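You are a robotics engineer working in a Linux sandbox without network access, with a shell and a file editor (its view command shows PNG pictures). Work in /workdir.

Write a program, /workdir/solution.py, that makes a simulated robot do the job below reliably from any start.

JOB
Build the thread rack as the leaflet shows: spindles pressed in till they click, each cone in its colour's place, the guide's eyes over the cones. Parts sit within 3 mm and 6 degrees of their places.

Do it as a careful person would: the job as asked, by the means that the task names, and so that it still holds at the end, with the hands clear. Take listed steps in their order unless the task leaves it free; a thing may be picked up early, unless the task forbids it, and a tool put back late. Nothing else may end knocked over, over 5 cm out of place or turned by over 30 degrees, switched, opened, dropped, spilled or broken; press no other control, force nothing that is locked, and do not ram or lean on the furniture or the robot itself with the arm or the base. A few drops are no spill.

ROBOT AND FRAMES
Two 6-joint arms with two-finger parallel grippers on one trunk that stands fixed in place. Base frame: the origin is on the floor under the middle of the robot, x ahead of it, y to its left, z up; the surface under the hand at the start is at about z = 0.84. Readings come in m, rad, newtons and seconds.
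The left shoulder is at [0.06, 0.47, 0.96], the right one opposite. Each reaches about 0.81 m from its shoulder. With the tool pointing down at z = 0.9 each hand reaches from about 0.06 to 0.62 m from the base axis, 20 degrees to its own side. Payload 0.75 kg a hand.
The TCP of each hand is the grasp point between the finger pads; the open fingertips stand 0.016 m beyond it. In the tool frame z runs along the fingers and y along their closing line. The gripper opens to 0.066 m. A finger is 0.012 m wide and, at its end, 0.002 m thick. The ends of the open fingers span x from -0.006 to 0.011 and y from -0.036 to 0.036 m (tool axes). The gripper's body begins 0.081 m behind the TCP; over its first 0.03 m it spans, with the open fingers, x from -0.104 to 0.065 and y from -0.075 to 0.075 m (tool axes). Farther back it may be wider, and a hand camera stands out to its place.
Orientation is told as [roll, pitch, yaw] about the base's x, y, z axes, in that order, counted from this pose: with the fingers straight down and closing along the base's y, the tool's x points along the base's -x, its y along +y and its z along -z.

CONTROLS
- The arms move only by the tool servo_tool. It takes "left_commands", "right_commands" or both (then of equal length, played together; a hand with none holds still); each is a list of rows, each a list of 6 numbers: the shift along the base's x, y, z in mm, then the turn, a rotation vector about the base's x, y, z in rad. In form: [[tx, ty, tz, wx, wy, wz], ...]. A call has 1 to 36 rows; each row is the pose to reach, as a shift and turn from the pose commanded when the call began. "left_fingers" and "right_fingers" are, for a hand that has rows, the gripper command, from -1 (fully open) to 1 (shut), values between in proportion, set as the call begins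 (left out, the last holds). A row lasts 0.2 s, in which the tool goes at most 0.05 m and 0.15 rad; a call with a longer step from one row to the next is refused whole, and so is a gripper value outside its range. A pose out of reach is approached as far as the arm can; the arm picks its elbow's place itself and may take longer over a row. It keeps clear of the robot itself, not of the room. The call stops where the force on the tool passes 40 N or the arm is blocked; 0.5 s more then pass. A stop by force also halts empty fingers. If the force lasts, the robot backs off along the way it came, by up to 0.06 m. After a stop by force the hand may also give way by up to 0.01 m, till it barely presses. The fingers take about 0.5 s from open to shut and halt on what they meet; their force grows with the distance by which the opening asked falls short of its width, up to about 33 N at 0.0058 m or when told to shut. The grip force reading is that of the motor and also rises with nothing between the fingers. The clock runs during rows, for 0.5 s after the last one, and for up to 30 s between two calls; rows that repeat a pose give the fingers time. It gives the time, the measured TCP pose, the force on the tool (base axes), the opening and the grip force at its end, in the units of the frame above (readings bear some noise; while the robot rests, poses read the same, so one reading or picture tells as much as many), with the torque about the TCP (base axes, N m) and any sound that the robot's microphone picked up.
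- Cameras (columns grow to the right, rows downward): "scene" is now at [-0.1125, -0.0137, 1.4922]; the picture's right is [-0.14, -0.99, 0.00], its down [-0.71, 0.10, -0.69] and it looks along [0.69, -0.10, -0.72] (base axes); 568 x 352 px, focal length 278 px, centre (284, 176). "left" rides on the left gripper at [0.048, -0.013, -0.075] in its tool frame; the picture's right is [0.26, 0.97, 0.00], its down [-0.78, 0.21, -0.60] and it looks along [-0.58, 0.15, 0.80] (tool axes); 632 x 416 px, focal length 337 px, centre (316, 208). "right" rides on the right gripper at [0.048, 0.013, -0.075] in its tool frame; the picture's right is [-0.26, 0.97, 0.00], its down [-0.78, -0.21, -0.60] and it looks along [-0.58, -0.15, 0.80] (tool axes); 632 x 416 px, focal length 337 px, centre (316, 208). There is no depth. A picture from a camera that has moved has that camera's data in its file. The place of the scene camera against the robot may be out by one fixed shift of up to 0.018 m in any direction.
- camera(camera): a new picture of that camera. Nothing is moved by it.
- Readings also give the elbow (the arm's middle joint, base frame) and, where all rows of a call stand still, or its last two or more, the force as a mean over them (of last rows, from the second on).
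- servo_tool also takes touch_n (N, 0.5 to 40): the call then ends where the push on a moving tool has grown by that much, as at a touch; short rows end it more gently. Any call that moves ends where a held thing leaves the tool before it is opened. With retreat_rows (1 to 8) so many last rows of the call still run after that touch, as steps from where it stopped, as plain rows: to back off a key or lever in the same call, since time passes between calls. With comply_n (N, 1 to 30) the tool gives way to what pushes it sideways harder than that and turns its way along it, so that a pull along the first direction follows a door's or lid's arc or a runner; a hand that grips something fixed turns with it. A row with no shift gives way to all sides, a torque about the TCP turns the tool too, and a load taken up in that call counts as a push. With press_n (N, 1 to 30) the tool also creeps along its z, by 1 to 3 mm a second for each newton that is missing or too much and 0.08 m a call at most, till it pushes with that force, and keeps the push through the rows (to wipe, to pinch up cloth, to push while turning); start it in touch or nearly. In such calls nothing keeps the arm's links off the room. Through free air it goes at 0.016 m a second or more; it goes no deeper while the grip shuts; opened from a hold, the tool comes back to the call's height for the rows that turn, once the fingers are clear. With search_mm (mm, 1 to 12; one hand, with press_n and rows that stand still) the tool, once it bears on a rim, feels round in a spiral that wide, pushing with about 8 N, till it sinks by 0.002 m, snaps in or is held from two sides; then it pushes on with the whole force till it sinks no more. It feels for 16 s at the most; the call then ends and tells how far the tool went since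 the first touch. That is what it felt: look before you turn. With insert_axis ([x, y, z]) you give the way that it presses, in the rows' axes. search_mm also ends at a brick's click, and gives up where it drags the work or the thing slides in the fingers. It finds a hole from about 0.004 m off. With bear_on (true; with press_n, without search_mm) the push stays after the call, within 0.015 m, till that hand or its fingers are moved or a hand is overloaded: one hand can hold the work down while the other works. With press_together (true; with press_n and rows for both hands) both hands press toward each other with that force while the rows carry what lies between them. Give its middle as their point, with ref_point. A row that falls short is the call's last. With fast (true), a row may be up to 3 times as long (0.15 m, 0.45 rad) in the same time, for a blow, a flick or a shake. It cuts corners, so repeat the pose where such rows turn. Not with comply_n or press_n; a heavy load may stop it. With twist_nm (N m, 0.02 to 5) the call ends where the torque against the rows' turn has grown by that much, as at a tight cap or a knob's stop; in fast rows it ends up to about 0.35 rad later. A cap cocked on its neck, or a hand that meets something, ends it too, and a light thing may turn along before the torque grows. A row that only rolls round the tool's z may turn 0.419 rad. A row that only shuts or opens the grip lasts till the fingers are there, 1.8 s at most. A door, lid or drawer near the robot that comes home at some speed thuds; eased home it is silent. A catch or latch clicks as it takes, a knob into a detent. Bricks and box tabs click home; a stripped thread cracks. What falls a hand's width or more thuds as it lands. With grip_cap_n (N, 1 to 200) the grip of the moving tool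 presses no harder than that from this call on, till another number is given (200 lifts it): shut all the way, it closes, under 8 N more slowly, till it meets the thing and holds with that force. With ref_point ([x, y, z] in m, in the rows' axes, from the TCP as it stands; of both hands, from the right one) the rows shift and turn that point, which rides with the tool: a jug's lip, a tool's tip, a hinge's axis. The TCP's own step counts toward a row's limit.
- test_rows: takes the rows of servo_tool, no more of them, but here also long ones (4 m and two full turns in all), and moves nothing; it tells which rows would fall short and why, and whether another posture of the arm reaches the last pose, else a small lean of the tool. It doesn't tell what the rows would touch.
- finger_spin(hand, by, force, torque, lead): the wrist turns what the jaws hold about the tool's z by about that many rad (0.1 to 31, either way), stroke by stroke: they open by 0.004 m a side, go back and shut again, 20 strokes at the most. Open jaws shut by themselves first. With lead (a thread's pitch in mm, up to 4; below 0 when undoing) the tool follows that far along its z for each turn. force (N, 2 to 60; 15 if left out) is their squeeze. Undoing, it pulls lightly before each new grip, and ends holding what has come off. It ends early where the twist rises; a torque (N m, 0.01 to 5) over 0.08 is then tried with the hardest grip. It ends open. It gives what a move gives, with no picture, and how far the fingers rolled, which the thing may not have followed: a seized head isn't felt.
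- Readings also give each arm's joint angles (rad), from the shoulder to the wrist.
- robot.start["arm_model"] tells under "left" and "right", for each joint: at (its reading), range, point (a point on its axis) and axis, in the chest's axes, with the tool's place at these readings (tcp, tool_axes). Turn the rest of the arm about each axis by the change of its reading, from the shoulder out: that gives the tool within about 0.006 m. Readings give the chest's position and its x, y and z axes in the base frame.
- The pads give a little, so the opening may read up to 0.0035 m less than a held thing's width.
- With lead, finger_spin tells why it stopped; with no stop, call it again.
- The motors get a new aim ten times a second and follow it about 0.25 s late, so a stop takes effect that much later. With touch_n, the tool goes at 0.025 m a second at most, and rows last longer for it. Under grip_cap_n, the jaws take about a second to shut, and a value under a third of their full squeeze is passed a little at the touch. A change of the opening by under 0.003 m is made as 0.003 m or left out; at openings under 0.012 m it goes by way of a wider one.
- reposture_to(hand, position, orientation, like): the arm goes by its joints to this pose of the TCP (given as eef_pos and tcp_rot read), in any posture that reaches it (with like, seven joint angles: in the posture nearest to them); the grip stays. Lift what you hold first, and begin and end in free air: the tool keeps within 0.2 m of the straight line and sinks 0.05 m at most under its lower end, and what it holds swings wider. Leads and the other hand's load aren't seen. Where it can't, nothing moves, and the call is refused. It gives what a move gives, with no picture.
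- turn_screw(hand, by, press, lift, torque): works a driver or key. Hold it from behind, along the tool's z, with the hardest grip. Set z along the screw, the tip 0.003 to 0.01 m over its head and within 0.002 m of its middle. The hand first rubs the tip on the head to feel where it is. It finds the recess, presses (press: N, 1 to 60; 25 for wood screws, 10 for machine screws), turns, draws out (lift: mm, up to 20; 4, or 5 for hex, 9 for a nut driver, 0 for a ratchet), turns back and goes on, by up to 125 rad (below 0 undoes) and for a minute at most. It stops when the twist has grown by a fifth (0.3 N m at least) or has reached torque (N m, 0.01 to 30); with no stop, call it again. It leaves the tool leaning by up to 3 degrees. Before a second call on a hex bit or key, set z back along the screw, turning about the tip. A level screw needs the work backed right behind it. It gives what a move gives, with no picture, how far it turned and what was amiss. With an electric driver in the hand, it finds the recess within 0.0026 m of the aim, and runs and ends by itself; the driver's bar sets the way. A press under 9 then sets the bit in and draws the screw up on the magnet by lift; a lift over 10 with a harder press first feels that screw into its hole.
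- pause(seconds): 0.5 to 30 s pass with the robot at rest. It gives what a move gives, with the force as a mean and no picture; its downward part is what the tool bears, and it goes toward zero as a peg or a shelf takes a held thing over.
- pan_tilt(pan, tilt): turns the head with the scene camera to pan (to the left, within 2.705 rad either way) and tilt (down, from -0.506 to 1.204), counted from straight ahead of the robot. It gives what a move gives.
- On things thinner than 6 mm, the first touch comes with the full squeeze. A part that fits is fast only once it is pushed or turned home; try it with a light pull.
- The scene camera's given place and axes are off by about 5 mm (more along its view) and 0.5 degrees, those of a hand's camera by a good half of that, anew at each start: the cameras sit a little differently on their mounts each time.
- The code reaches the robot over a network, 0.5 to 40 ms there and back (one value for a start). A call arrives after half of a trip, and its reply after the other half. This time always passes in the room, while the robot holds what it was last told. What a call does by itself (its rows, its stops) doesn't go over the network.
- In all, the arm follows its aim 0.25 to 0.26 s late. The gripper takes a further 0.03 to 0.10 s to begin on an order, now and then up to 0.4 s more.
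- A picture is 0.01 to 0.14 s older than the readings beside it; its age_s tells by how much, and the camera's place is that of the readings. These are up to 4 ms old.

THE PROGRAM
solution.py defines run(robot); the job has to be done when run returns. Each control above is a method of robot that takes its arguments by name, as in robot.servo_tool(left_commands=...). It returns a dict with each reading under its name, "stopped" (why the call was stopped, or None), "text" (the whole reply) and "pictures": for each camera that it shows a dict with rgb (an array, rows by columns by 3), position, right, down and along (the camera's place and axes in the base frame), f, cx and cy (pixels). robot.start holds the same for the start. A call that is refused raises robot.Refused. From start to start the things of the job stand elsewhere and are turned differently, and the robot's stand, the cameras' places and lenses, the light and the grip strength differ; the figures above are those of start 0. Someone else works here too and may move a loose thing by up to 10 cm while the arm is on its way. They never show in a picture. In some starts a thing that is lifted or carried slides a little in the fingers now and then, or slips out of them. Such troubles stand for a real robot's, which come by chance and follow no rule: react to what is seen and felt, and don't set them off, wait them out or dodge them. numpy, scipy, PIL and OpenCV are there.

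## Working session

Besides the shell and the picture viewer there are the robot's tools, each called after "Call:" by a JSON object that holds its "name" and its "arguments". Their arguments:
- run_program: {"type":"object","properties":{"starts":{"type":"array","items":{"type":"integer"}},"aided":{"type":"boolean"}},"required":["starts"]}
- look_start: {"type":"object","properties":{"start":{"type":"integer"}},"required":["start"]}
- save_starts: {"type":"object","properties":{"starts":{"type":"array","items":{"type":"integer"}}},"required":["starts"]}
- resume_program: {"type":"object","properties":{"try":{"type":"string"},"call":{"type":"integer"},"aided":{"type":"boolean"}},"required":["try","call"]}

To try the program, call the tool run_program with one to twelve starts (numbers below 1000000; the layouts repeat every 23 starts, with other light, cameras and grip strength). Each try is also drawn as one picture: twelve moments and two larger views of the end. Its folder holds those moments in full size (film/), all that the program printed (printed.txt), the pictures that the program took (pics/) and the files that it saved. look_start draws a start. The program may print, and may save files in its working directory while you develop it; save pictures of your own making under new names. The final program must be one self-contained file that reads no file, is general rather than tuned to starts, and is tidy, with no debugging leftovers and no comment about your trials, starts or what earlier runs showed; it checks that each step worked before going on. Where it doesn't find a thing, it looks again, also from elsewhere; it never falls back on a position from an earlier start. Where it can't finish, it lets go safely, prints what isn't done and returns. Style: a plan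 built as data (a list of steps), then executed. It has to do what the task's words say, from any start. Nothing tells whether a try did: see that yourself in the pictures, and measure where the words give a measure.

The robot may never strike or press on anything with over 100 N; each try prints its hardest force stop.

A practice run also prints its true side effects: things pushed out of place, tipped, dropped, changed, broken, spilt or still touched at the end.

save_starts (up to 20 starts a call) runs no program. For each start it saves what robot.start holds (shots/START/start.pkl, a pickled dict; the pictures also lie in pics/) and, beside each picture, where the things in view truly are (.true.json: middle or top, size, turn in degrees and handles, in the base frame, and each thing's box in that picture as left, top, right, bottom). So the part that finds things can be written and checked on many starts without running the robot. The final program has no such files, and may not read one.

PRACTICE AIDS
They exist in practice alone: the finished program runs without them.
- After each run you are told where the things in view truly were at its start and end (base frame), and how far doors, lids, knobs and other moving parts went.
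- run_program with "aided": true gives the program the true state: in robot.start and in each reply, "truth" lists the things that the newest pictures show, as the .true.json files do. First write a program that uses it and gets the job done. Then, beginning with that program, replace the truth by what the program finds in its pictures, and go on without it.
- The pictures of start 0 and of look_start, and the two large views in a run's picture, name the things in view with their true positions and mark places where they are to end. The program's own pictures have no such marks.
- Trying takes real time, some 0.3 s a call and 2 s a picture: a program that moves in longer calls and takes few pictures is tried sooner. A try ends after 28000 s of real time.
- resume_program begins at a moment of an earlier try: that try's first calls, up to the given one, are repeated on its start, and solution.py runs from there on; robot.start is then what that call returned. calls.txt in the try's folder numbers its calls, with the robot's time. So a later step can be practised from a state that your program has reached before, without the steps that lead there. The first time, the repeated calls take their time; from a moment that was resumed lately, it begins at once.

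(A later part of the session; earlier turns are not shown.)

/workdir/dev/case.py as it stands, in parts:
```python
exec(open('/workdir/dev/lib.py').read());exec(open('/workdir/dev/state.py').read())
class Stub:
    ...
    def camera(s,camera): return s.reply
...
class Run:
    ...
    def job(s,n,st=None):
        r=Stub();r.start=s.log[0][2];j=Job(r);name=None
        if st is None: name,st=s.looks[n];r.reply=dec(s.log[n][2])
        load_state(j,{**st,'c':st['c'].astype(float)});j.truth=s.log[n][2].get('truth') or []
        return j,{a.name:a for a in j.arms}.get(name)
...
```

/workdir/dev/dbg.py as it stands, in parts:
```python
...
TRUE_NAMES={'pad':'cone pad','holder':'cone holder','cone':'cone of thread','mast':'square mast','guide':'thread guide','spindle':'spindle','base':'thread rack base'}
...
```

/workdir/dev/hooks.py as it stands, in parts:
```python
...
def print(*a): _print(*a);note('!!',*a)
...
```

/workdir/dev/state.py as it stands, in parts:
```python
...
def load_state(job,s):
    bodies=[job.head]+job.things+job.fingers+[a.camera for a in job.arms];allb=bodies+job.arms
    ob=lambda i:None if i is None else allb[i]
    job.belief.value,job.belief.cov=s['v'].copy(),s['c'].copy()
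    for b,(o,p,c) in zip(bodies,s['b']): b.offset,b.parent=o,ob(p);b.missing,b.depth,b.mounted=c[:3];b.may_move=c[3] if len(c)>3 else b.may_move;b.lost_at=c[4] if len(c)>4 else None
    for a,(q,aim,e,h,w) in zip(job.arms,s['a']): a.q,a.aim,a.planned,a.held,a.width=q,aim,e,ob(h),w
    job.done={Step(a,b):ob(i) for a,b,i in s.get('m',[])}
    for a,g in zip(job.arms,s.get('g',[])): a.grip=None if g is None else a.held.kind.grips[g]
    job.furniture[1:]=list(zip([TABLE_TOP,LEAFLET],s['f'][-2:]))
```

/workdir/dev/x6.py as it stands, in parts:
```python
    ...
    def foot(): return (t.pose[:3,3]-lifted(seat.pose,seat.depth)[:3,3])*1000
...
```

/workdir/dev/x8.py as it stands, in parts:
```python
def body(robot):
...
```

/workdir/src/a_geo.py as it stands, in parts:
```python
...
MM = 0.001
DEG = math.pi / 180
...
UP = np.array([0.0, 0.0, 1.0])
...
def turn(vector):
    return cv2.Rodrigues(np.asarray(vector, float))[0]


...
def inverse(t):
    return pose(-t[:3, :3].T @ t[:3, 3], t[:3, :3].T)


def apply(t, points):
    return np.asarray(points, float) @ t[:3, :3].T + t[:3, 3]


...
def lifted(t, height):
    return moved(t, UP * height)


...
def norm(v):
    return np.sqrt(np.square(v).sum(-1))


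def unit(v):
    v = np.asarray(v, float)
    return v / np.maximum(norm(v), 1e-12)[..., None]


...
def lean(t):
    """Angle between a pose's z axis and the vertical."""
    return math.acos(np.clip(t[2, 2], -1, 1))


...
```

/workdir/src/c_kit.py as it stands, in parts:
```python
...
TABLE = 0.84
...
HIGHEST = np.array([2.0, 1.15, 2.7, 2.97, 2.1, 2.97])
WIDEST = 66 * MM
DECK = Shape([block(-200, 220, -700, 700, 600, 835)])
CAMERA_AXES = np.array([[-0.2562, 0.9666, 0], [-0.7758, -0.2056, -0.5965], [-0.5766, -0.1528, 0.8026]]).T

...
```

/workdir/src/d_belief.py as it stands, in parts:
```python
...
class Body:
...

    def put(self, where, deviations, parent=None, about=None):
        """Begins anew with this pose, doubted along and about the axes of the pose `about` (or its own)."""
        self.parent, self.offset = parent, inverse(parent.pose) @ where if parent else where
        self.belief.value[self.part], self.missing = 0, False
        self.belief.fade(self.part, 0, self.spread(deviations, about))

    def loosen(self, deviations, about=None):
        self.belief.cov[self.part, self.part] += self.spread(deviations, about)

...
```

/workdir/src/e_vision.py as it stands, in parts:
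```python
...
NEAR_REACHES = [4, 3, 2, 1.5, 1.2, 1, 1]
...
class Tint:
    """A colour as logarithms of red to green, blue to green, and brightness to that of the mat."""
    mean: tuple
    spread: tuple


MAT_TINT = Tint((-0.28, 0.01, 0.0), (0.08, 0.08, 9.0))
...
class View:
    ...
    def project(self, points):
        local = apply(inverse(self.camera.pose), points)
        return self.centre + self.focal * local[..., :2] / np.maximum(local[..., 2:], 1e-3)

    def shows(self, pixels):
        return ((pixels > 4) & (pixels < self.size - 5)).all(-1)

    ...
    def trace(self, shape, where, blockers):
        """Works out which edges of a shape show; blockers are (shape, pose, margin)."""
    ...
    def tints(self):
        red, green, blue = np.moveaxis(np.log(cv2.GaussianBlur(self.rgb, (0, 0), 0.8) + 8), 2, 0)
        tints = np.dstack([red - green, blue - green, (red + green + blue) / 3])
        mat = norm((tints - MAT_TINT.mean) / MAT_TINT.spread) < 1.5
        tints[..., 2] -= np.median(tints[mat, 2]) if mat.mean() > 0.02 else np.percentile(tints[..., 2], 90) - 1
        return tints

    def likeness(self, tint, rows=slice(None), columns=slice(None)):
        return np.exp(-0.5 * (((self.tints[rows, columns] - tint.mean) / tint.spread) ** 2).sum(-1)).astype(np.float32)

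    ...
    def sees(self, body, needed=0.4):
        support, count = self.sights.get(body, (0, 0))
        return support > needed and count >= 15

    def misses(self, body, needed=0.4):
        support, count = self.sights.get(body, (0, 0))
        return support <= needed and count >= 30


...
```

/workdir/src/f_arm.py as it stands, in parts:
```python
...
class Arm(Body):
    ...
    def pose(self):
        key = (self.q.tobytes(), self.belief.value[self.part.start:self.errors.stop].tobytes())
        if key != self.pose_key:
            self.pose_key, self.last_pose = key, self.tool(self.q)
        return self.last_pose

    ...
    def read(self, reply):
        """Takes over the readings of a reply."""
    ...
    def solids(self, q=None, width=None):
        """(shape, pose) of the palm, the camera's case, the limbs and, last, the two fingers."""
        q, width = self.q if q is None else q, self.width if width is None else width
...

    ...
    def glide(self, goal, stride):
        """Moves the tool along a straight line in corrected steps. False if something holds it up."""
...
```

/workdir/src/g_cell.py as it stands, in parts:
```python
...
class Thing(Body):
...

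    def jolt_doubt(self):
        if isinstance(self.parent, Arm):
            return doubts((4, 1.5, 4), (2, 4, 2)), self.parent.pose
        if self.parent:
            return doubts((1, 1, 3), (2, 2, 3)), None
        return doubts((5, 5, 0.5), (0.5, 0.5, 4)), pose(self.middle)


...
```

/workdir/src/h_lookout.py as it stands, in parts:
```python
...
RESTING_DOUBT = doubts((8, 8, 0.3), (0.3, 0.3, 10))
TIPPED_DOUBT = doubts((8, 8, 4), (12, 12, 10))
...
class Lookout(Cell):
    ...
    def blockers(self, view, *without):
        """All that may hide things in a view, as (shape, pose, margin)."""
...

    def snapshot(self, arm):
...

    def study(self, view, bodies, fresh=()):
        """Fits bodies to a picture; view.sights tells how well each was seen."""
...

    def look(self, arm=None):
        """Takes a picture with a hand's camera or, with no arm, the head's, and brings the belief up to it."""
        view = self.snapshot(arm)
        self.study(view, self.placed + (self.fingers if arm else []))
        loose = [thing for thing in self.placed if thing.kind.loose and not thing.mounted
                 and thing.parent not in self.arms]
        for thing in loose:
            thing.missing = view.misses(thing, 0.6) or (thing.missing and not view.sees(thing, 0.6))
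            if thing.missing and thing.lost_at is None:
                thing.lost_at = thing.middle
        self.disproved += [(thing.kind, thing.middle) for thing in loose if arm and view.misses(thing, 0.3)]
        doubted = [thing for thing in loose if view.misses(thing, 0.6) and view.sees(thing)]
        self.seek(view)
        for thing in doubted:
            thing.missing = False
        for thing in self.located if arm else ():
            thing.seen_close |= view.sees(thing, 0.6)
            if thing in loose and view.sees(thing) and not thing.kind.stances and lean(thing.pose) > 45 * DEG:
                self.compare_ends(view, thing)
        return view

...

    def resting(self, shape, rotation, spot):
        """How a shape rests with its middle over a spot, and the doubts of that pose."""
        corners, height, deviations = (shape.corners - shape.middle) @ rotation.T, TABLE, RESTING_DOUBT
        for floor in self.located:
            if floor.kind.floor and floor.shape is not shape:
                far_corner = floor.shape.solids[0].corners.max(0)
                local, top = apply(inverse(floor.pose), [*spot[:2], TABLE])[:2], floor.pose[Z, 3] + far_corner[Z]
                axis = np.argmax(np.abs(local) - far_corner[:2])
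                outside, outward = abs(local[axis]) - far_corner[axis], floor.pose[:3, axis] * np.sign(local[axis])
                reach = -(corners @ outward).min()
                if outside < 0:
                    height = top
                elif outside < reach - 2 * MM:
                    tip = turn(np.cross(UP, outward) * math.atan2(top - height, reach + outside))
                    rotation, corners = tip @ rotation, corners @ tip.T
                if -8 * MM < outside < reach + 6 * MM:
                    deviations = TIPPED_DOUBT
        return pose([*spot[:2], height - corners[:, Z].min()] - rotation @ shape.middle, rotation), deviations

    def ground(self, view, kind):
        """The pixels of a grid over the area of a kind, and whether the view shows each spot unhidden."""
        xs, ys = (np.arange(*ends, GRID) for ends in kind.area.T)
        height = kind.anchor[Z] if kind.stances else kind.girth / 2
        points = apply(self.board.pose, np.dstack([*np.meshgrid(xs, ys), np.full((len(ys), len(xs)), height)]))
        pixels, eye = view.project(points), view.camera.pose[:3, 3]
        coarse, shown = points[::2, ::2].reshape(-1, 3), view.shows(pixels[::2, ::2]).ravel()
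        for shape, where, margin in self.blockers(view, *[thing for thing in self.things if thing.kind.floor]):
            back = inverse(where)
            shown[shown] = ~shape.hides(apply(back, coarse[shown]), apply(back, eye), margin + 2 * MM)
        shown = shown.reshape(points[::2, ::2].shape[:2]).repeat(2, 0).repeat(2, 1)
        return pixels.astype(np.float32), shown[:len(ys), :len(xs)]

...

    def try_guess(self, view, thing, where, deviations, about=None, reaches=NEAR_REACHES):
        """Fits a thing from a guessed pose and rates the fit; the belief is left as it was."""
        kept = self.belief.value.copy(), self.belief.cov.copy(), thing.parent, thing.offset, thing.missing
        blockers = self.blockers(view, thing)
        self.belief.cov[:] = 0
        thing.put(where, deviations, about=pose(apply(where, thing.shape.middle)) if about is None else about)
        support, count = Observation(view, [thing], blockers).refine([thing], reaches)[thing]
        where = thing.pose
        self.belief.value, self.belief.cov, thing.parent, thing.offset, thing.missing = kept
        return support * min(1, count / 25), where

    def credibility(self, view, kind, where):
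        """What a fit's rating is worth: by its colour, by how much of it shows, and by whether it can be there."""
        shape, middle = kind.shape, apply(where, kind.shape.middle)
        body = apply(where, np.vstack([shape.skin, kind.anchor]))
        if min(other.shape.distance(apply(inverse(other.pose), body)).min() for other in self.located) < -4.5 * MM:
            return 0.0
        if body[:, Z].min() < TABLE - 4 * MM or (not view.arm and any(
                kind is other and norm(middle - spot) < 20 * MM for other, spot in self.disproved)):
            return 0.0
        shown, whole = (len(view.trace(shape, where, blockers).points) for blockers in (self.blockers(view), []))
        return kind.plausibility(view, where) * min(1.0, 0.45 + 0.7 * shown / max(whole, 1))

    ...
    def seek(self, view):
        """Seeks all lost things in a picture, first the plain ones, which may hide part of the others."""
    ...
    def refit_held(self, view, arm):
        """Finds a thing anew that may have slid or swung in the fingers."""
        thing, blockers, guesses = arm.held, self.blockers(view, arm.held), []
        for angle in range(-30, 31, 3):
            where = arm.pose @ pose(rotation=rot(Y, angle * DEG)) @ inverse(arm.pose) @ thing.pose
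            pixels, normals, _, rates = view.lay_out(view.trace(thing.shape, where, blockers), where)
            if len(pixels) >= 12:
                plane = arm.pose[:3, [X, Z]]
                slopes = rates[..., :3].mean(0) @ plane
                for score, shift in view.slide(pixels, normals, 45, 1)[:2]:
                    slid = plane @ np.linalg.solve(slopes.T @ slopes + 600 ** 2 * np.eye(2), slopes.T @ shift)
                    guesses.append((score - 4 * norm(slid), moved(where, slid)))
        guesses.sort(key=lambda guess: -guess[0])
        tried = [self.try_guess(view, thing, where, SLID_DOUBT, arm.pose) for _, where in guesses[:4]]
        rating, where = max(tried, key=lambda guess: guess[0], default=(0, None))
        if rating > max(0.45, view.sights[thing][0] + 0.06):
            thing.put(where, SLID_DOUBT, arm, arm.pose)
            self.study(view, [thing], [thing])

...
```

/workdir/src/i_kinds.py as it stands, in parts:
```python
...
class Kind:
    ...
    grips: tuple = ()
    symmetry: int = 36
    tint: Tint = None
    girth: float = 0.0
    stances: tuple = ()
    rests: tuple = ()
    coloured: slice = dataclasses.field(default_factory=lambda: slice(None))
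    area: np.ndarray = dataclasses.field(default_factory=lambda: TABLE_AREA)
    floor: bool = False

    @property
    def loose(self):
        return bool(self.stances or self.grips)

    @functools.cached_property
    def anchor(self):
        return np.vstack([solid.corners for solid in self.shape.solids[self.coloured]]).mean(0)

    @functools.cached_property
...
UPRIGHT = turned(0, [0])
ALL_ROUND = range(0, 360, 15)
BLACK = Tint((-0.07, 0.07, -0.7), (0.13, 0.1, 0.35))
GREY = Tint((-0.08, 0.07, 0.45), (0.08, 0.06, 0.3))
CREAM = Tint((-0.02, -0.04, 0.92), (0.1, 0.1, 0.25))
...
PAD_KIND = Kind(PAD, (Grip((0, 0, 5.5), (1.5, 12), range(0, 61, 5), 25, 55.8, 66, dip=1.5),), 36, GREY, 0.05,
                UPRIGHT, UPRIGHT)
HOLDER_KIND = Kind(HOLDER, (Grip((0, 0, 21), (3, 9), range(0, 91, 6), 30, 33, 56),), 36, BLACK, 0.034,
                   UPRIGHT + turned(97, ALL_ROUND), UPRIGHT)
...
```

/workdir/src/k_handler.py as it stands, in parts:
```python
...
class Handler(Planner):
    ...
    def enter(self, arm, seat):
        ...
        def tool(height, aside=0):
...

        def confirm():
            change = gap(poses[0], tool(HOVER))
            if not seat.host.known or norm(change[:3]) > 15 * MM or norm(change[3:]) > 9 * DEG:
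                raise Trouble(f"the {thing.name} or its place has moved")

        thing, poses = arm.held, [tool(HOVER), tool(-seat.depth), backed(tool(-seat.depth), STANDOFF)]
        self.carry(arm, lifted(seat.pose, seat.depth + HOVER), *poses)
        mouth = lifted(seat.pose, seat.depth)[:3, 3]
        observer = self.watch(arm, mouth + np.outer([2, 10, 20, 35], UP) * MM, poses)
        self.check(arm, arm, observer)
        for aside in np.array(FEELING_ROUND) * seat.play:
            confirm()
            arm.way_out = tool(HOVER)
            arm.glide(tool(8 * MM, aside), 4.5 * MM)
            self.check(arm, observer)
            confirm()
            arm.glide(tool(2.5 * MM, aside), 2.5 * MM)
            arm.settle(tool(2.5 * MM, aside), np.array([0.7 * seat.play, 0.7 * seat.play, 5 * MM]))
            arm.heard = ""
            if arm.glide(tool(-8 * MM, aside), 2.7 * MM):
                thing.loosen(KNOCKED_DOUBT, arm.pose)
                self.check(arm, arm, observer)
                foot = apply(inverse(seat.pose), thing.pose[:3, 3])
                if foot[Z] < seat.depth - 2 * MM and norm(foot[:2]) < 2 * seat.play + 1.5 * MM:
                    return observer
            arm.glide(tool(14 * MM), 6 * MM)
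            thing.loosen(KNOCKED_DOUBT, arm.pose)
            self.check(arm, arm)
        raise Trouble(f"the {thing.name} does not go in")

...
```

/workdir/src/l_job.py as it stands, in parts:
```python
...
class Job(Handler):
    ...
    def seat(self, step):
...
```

```bash
cd /workdir; export OMP_NUM_THREADS=1 OPENBLAS_NUM_THREADS=1; python3 - <<'E'
def sub(f,a,b,n=1):
    s=open(f).read();assert s.count(a)>=1,(f,a);open(f,'w').write(s.replace(a,b) if n==0 else s.replace(a,b,n))
def cut(f,a,b,new):
    s=open(f).read();i=s.index(a);j=s.index(b,i) if b else len(s);open(f,'w').write(s[:i]+new+s[j:])
e,h,k,i_='src/e_vision.py','src/h_lookout.py','src/k_handler.py','src/i_kinds.py'
sub(e,'''    """A colour as logarithms of red to green, blue to green, and brightness to that of the mat."""''','''    """A colour as logarithms of red to green, blue to green and brightness, in light that gives the mat its tint."""''')
cut(e,"        mat = norm((tints - MAT_TINT.mean)","    def likeness",'''        tints[..., 2] -= np.percentile(tints[..., 2], 90) - 1
        for _ in range(2):
            mat = norm((tints - MAT_TINT.mean) / MAT_TINT.spread) < 1.5
            if mat.mean() > 0.02:
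                tints -= np.median(tints[mat], 0) - MAT_TINT.mean
        return tints

''')
sub(i_,"BLACK = Tint((-0.07, 0.07, -0.7), (0.13, 0.1, 0.35))","BLACK = Tint((-0.06, 0.07, -0.4), (0.1, 0.1, 0.55))")
sub(i_,"GREY = Tint((-0.08, 0.07, 0.45), (0.08, 0.06, 0.3))","GREY = Tint((-0.07, 0.06, 0.45), (0.07, 0.05, 0.35))")
# resting
cut(h,"    def resting(","    def ground(",'''    def resting(self, shape, rotation, spot):
        """How a shape rests with its middle over a spot, perhaps tipped over an edge, and the doubts of that pose."""
        points, height, deviations = (shape.skin - shape.middle) @ rotation.T, TABLE, RESTING_DOUBT
        for floor in self.located:
            if floor.kind.floor and floor.shape is not shape:
                far_corner, back = floor.shape.solids[0].corners.max(0), inverse(floor.pose)
                top = floor.pose[Z, 3] + far_corner[Z]
                low = np.vstack([np.zeros(3), points[points[:, Z] <= points[:, Z].min() + abs(top - height)]])
                outside = (np.abs(apply(back, low + [*spot[:2], top])) - far_corner)[:, :2].max(1)
                if outside[0] < 0:
                    height = top
                elif outside.min() < -2 * MM:
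                    outward = -unit(low[outside < 0].mean(0) * [1, 1, 0])
                    span = (low @ outward).max() - (low[outside < 0] @ outward).max()
                    tip = turn(np.cross(UP, outward) * math.atan2(top - height, span))
                    rotation, points = tip @ rotation, points @ tip.T
                if outside[0] > -8 * MM and outside.min() < 6 * MM:
                    deviations = TIPPED_DOUBT
        return pose([*spot[:2], height - points[:, Z].min()] - rotation @ shape.middle, rotation), deviations

''')
cut(h,"        if body[:, Z].min() < TABLE","        shown, whole",'''        twins = [other for other in self.located if other.kind is kind and norm(other.middle - middle) < 0.7 * kind.girth]
        if twins or body[:, Z].min() < TABLE - 4 * MM or self.is_phantom(view, kind, middle):
            return 0.0
''')
sub(h,'''    def credibility(self''','''    def is_phantom(self, view, kind, middle):
        """Whether the head sees a thing where a hand's camera has found none."""
        return not view.arm and any(kind is other and norm(middle - spot) < 20 * MM for other, spot in self.disproved)

    def credibility(self''')
cut(h,"            thing.missing = view.misses(thing, 0.6) or","        doubted = [",'''            back_in_sight = view.sees(thing, 0.6) and not self.is_phantom(view, thing.kind, thing.middle)
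            thing.missing = view.misses(thing, 0.6) or (thing.missing and not back_in_sight)
            if thing.missing and thing.lost_at is None:
                thing.lost_at = thing.middle
        self.disproved += [(thing.kind, thing.middle) for thing in loose if arm and view.misses(thing)]
''')
# squashed
s=open('src/b_solids.py').read().rstrip('\n')+'''


class Squashed(Shape):
    """A soft shape as it looks when it is pressed together along a direction, to a share of its width."""

    def __init__(self, shape, direction, share):
        super().__init__(shape.solids, shape.edges, shape.sides)
        self.press, self.release = (np.eye(3) + (s - 1) * np.outer(direction, direction) for s in (share, 1 / share))

    def contour(self, eye):
        points, directions, lines = super().contour(eye @ self.release)
        return points @ self.press, directions @ self.press, lines

    def hides(self, points, eye, margin):
        return super().hides(points @ self.release, eye @ self.release, margin)
'''
open('src/b_solids.py','w').write(s)
sub(i_,"    floor: bool = False\n","    floor: bool = False\n    soft: bool = False\n")
sub(i_,"                UPRIGHT, UPRIGHT)\nHOLDER","                UPRIGHT, UPRIGHT, soft=True)\nHOLDER")
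sub('src/g_cell.py','''    def jolt_doubt(self):
        if isinstance(self.parent, Arm):''','''    def put(self, where, deviations, parent=None, about=None):
        super().put(where, deviations, parent, about)
        self.shape = self.kind.shape
        if self.kind.soft and isinstance(parent, Arm):
            self.shape = Squashed(self.shape, self.offset[Y, :3], (parent.width + PADS_GIVE) / parent.grip.width / MM)

    def jolt_doubt(self):
        if isinstance(self.parent, Arm):''')
sub('src/c_kit.py',"WIDEST = 66 * MM\n","WIDEST = 66 * MM\nPADS_GIVE = 1.3 * MM\n")
sub('dev/state.py',"    job.furniture[1:]=","    for a in job.arms:\n        if a.held and a.grip and a.held.kind.soft: a.held.shape=Squashed(a.held.kind.shape,a.held.offset[Y,:3],(a.width+PADS_GIVE)/a.grip.width/MM)\n    job.furniture[1:]=")
# try_guess keeps the shape
sub(h,"kept = self.belief.value.copy(), self.belief.cov.copy(), thing.parent, thing.offset, thing.missing","kept = self.belief.value.copy(), self.belief.cov.copy(), dict(vars(thing))")
sub(h,"thing.put(where, deviations, about=pose(apply(where, thing.shape.middle)) if about is None else about)","thing.put(where, deviations, holder, holder.pose if holder else pose(apply(where, thing.shape.middle)))")
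sub(h,"deviations, about=None, reaches=NEAR_REACHES):","deviations, holder=None, reaches=NEAR_REACHES):")
sub(h,"self.belief.value, self.belief.cov, thing.parent, thing.offset, thing.missing = kept","self.belief.value, self.belief.cov, thing.__dict__ = kept")
sub(h,"SLID_DOUBT, arm.pose) for _, where","SLID_DOUBT, arm) for _, where")
# entering
sub(k,'''            if arm.glide(tool(-8 * MM, aside), 2.7 * MM):''','''            if arm.glide(tool(-entry, aside), 2.7 * MM):''')
sub(k,"if foot[Z] < seat.depth - 2 * MM and","if foot[Z] < seat.depth - 0.5 * entry and")
sub(k,"        mouth = lifted(seat.pose, seat.depth)[:3, 3]\n","        mouth, entry = lifted(seat.pose, seat.depth)[:3, 3], min(14 * MM, 0.55 * seat.depth)\n")
E
cat > dev/v8.py <<'E'
exec(open('/workdir/dev/case.py').read())
# finder regression on survey pictures
for name in sys.argv[1:]:
    R=Run(name);end=min(R.marks);res=[];t0=time.time();tot=0
    for n in [n for n in sorted(R.looks) if n<=end][:6]+[end+1]:
        j,arm=R.job(n);v=j.snapshot(arm);j.study(v,j.placed+(j.fingers if arm else []))
        b=[x for x in j.truth if 'board' in x['name']]
        if not b: continue
        sh=(j.board.pose[:3,3]-b[0]['centre'])*[1,1,0]
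        vis={t:len(v.trace(t.shape,t.pose,j.blockers(v,t)).points) for t in j.located if t.kind.stances and v.sees(t,.7) and v.shows(v.project(t.middle))}
        old={t:t.middle for t in vis if vis[t]>.7*len(v.trace(t.shape,t.pose,[]).points) and t is not j.base}
        lost=[t for t in j.things if t.kind.stances and t is not j.base]
        for t in lost: t.offset=None;t.lost_at=None
        v.sights={};j.seek(v);c=v.camera.name[0]
        for t in lost:
            if t.known:
                tr=[x for x in j.truth if x['name']==TRUE_NAMES[t.name.split()[-1]]];x=min(tr,key=lambda x:norm(t.middle-sh-x['centre'])) if tr else None
                if x is None or norm(t.middle-sh-x['centre'])>.012: res.append('%s%d FALSE %s%.2f%s'%(c,n,t.name[:3],v.sights[t][0],(t.middle*1000).round().astype(int)))
                elif abs(lean(t.pose)/DEG-x['tilt'])>10: res.append('%s%d tilt %s %.0f/%.0f'%(c,n,t.name[:3],lean(t.pose)/DEG,x['tilt']))
                else: tot+=1
        for o,m in old.items():
            if not any(t.known and t.kind is o.kind and norm(t.middle-m)<.015 for t in lost): res.append('%s%d miss %s'%(c,n,o.name[:3]))
        if c=='s': res+=['s-'+t.name[:3] for t in lost if not t.known]
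    print(name[-2:],'%.0fs ok %d |'%(time.time()-t0,tot),' | '.join(res),flush=True)
E
cd dev; (python3 v8.py 030_start{38,41,35,52,37,39} > /tmp/o1 2>&1 &); timeout 575 python3 v8.py 030_start{43,30,31,44,45,40} > /tmp/o2 2>&1; cat /tmp/o1 /tmp/o2
```

```text
38 81s ok 10 | r16 miss hol | r16 miss hol | r20 miss yel | r20 miss hol | r20 miss hol | r20 miss gui
41 90s ok 13 | r17 miss red
35 91s ok 22 | 
52 96s ok 24 | s-pad | s-pad
37 97s ok 28 | s22 tilt hol 109/0
39 81s ok 28 | 
43 97s ok 23 | l15 miss yel | r17 miss red
30 97s ok 26 | l14 miss yel
31 95s ok 23 | s-pad | s-pad
44 96s ok 27 | 
45 89s ok 23 | r19 miss blu | s-pad | s-pad
40 79s ok 13 | l11 miss pad | r17 miss red
```

```bash
cd /workdir && wc -l src/*.py dev/*.py && cat src/a_geo.py src/b_solids.py
```

```text
   121 src/a_geo.py
   177 src/b_solids.py
   149 src/c_kit.py
    79 src/d_belief.py
   340 src/e_vision.py
   196 src/f_arm.py
   168 src/g_cell.py
   312 src/h_lookout.py
   108 src/i_kinds.py
   197 src/j_planner.py
   270 src/k_handler.py
   118 src/l_job.py
     4 dev/a2.py
    12 dev/a3.py
    15 dev/aims.py
    22 dev/ba.py
    46 dev/ba1.py
    49 dev/ba2.py
    49 dev/ba3.py
    20 dev/c1.py
    21 dev/case.py
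    17 dev/dbg.py
    29 dev/dims.py
    21 dev/e1.py
    20 dev/e2.py
    26 dev/e3.py
    20 dev/e4.py
    22 dev/e5.py
    10 dev/e6.py
    17 dev/f1.py
    70 dev/f2.py
    11 dev/f3.py
    29 dev/f4.py
    24 dev/f5.py
    99 dev/geo.py
    49 dev/h0.py
    87 dev/hooks.py
    11 dev/ke.py
    32 dev/ke2.py
    40 dev/kin0.py
    31 dev/kp.py
     5 dev/lg.py
    10 dev/lib.py
     8 dev/p1.py
    11 dev/plot.py
    27 dev/replay.py
    19 dev/s1.py
   125 dev/solids.py
    16 dev/state.py
    17 dev/t1.py
    14 dev/t2.py
    14 dev/t3.py
    12 dev/t4.py
    15 dev/t5.py
    12 dev/tb.py
    22 dev/tw.py
    16 dev/v1.py
    22 dev/v2.py
    11 dev/v3.py
    13 dev/v4.py
    23 dev/v5.py
    14 dev/v6.py
    17 dev/v7.py
    24 dev/v8.py
    34 dev/vis0.py
    15 dev/x1.py
    42 dev/x2.py
     7 dev/x3.py
    14 dev/x4.py
     1 dev/x5.py
    33 dev/x6.py
    11 dev/x7.py
    24 dev/x8.py
  3786 total
"""Builds the thread rack of the leaflet with a two-armed robot."""
import contextlib
import dataclasses
import functools
import itertools
import math

import cv2
import numpy as np
from scipy import ndimage, optimize, spatial
from scipy.spatial.transform import Rotation

# ---------------------------------------------------------------------------
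# Poses: 4 x 4 matrices in metres
# ---------------------------------------------------------------------------
MM = 0.001
DEG = math.pi / 180
X, Y, Z = range(3)
UP = np.array([0.0, 0.0, 1.0])
TOOL_DOWN = np.diag([-1.0, 1.0, -1.0])


def turn(vector):
    return cv2.Rodrigues(np.asarray(vector, float))[0]


def turn_of(matrix):
    return Rotation.from_matrix(matrix[:3, :3]).as_rotvec()


def rot(axis, angle):
    """Turn about axis X, Y or Z; an array of angles gives an array of matrices."""
    i, j = (axis + 1) % 3, (axis + 2) % 3
    out = np.zeros(np.shape(angle) + (3, 3))
    out[..., axis, axis] = 1
    out[..., i, i] = out[..., j, j] = np.cos(angle)
    out[..., j, i] = np.sin(angle)
    out[..., i, j] = -out[..., j, i]
    return out


def pose(place=(0, 0, 0), rotation=None):
    out = np.eye(4)
    out[:3, 3] = place
    if rotation is not None:
        out[:3, :3] = rotation
    return out


def inverse(t):
    return pose(-t[:3, :3].T @ t[:3, 3], t[:3, :3].T)


def apply(t, points):
    return np.asarray(points, float) @ t[:3, :3].T + t[:3, 3]


def moved(t, shift, spin=(0, 0, 0)):
    """The pose shifted, and turned about its own origin, in the outer frame's axes."""
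    return pose(t[:3, 3] + shift, turn(spin) @ t[:3, :3])


def lifted(t, height):
    return moved(t, UP * height)


def backed(tool, distance):
    return tool @ pose((0, 0, -distance))


def gap(a, b):
    """Shift and turn that take pose a to pose b."""
    return np.r_[b[:3, 3] - a[:3, 3], turn_of(b[:3, :3] @ a[:3, :3].T)]


def small_move(six):
    return pose(six[:3], turn(six[3:]))


def adjoint(t):
    """Takes a small shift and turn from a pose's own axes to the outer frame."""
    out = np.zeros((6, 6))
    out[:3, :3] = out[3:, 3:] = t[:3, :3]
    out[:3, 3:] = np.cross(t[:3, 3], t[:3, :3].T).T
    return out


def between(a, b, count):
    """Poses on the straight way from a to b, without a."""
    step = gap(a, b) / count
    return [moved(a, step[:3] * i, step[3:] * i) for i in range(1, count + 1)]


def norm(v):
    return np.sqrt(np.square(v).sum(-1))


def unit(v):
    v = np.asarray(v, float)
    return v / np.maximum(norm(v), 1e-12)[..., None]


def swing(a, b):
    """The shortest turn, as a vector, that takes direction a to direction b."""
    axis = np.cross(a, b)
    return unit(axis) * math.atan2(norm(axis), np.dot(a, b))


def lean(t):
    """Angle between a pose's z axis and the vertical."""
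    return math.acos(np.clip(t[2, 2], -1, 1))


def heading(v):
    return math.atan2(v[1], v[0])


def wrap(a, period=2 * math.pi):
    return (a + period / 2) % period - period / 2


# ---------------------------------------------------------------------------
# Solids and the shapes made of them (sizes in mm)
# ---------------------------------------------------------------------------
def thinned(points, spacing):
    return points[np.unique(np.round(points / spacing), axis=0, return_index=True)[1]]


class Hull:
    """A convex solid, given by its corners."""

    def __init__(self, corners):
        self.corners = np.array(corners, float) * MM
        hull = spatial.ConvexHull(self.corners)
        self.planes = np.unique(hull.equations.round(7), axis=0)
        self.faces = self.corners[hull.simplices]

    def skin(self, spacing):
        """Points all over the surface."""
        points = []
        for face in self.faces:
            n = int(norm(face - face[[1, 2, 0]]).max() / spacing * 2) + 1
            shares = [(i, j, n - i - j) for i in range(n + 1) for j in range(n + 1 - i)]
            points.append(np.array(shares) @ face / n)
        return np.vstack([self.corners, thinned(np.vstack(points), spacing)])

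    def distance(self, points):
        return (points @ self.planes[:, :3].T + self.planes[:, 3]).max(1)

    def hides(self, points, eye, margin):
        """Whether the line from each point to the eye passes through the solid."""
        start = points @ self.planes[:, :3].T + self.planes[:, 3] - margin
        rate = (eye - points) @ self.planes[:, :3].T
        cut = -start / np.where(np.abs(rate) < 1e-12, 1e-12, rate)
        entering = rate <= -1e-12
        return (np.where(entering, cut, 0).max(1, initial=0)
                < np.where(entering, 1, cut).min(1, initial=1))


def block(x0, x1, y0, y1, z0, z1):
    return Hull(list(itertools.product((x0, x1), (y0, y1), (z0, z1))))


class Frustum:
    """A cut cone along z, with radius r0 at z0 and r1 at z1, and perhaps a bore."""

    def __init__(self, z0, r0, z1, r1, bore=0.0, at=(0, 0)):
        self.z0, self.r0, self.z1, self.r1, self.bore = np.array([z0, r0, z1, r1, bore]) * MM
        self.at = np.array([*at, 0.0]) * MM
        self.slope = (self.r1 - self.r0) / (self.z1 - self.z0)
        self.corners = np.vstack([circle(z, r, at, 16)[0] for z, r in ((z0, r0), (z1, r1))])

    def radius(self, z):
        return self.r0 + self.slope * (z - self.z0)

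    def skin(self, spacing):
        rings = [(z, self.radius(z)) for z in np.linspace(self.z0, self.z1, int((self.z1 - self.z0) / spacing) + 2)]
        rings += [(z, r) for z in (self.z0, self.z1) for r in np.arange(0, self.radius(z) - spacing / 2, 1.5 * spacing)]
        return np.vstack([circle(z / MM, r / MM, self.at / MM, int(6 * r / spacing) + 4)[0] for z, r in rings])

    def distance(self, points):
        p = points - self.at
        out = norm(p[:, :2]) - self.radius(np.clip(p[:, 2], self.z0, self.z1))
        return np.maximum(out, np.maximum(self.z0 - p[:, 2], p[:, 2] - self.z1))

    def hides(self, points, eye, margin):
        p, ray = points - self.at, eye - points
        rise = np.where(np.abs(ray[:, 2]) < 1e-9, 1e-9, ray[:, 2])
        ends = np.sort([(self.z0 - margin - p[:, 2]) / rise, (self.z1 + margin - p[:, 2]) / rise], axis=0)
        near, far = np.clip(ends, 0, 1)
        r, growth = self.radius(p[:, 2]) + margin, self.slope * rise
        a = (ray[:, :2] ** 2).sum(1) - growth ** 2
        b = (p[:, :2] * ray[:, :2]).sum(1) - r * growth
        steps = np.array([near, far, np.clip(-b / np.maximum(a, 1e-12), near, far)])
        off_axis = norm(p[:, :2] + steps[..., None] * ray[:, :2])
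        inside = (off_axis < r + steps * growth).any(0)
        return (near < far) & inside & (off_axis.max(0) > self.bore - margin)

    def outline(self, eye, count):
        """The two lines along which the side turns away from the eye."""
        e = eye - self.at
        ratio = self.radius(e[2]) / max(math.hypot(e[0], e[1]), 1e-9)
        if abs(ratio) >= 1:
            return []
        angles = heading(e) + np.array([-1, 1]) * math.acos(ratio)
        return [segment(*((self.at + [r * math.cos(a), r * math.sin(a), z]) / MM
                          for z, r in ((self.z0, self.r0), (self.z1, self.r1))), count) for a in angles]


class Ball:
    def __init__(self, r):
        self.r = r * MM
        self.corners = np.vstack([np.eye(3), -np.eye(3)]) * self.r

    def distance(self, points):
        return norm(points) - self.r

    def hides(self, points, eye, margin):
        ray = eye - points
        nearest = np.clip(-(points * ray).sum(1) / (ray ** 2).sum(1), 0, 1)
        return norm(points + nearest[:, None] * ray) < self.r + margin


def segment(a, b, count=None):
    """Points on a straight edge, and its direction at each."""
    a, b = np.array(a, float), np.array(b, float)
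    count = count or int(np.clip(norm(b - a) / 1.5, 5, 60))
    share = (np.arange(count) + 1) / (count + 1)
    return (a + share[:, None] * (b - a)) * MM, np.tile(unit(b - a), (count, 1))


def circle(z, r, at=(0, 0), count=None):
    count = count or int(np.clip(r * 4, 24, 72))
    a = np.arange(count) * 2 * math.pi / count
    points = np.c_[at[0] + r * np.cos(a), at[1] + r * np.sin(a), np.full(count, z)]
    return points * MM, np.c_[-np.sin(a), np.cos(a), np.zeros(count)]


def rectangle(x0, x1, y0, y1, z):
    corners = [(x0, y0, z), (x1, y0, z), (x1, y1, z), (x0, y1, z)]
    return [segment(corners[i - 1], corners[i]) for i in range(4)]


def uprights(x0, x1, y0, y1, z0, z1):
    return [segment((x, y, z0), (x, y, z1)) for x in (x0, x1) for y in (y0, y1)]


def block_edges(x0, x1, y0, y1, z0, z1):
    return rectangle(x0, x1, y0, y1, z0) + rectangle(x0, x1, y0, y1, z1) + uprights(x0, x1, y0, y1, z0, z1)


class Shape:
    """A kind of thing: its solids, its sharp edges, and the round sides that show an outline."""

    def __init__(self, solids, edges=(), sides=()):
        self.solids, self.edges, self.sides = solids, list(edges), sides
        self.corners = np.vstack([s.corners for s in solids])
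        self.middle = (self.corners.min(0) + self.corners.max(0)) / 2
        self.size = norm(self.corners - self.middle).max()
        self.height = self.corners[:, Z].max()

    def skin(self):
        return np.vstack([s.skin(7 * MM) for s in self.solids])

    def contour(self, eye):
        """Points, directions and edge numbers of all that may show as an edge from the eye."""
        lines = list(self.edges)
        for side in self.sides:
            lines += side.outline(eye, int(np.clip((side.z1 - side.z0) / (2 * MM), 4, 40)))
        return (np.vstack([p for p, _ in lines]), np.vstack([d for _, d in lines]),
                np.concatenate([np.full(len(p), i) for i, (p, _) in enumerate(lines)]))

    def hides(self, points, eye, margin):
        hidden = np.zeros(len(points), bool)
        ray, offset = unit(eye - points), self.middle - points
        near = (offset ** 2).sum(1) - (offset * ray).sum(1) ** 2 < (self.size + abs(margin) * 2) ** 2
        if near.any():
            hidden[near] = np.any([s.hides(points[near], eye, margin) for s in self.solids], axis=0)
        return hidden

    def distance(self, points):
        return np.min([s.distance(points) for s in self.solids], axis=0)


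class Squashed(Shape):
    """A soft shape as it looks when it is pressed together along a direction, to a share of its width."""

    def __init__(self, shape, direction, share):
        super().__init__(shape.solids, shape.edges, shape.sides)
        self.press, self.release = (np.eye(3) + (s - 1) * np.outer(direction, direction) for s in (share, 1 / share))

    def contour(self, eye):
        points, directions, lines = super().contour(eye @ self.release)
        return points @ self.press, directions @ self.press, lines

    def hides(self, points, eye, margin):
        return super().hides(points @ self.release, eye @ self.release, margin)
```

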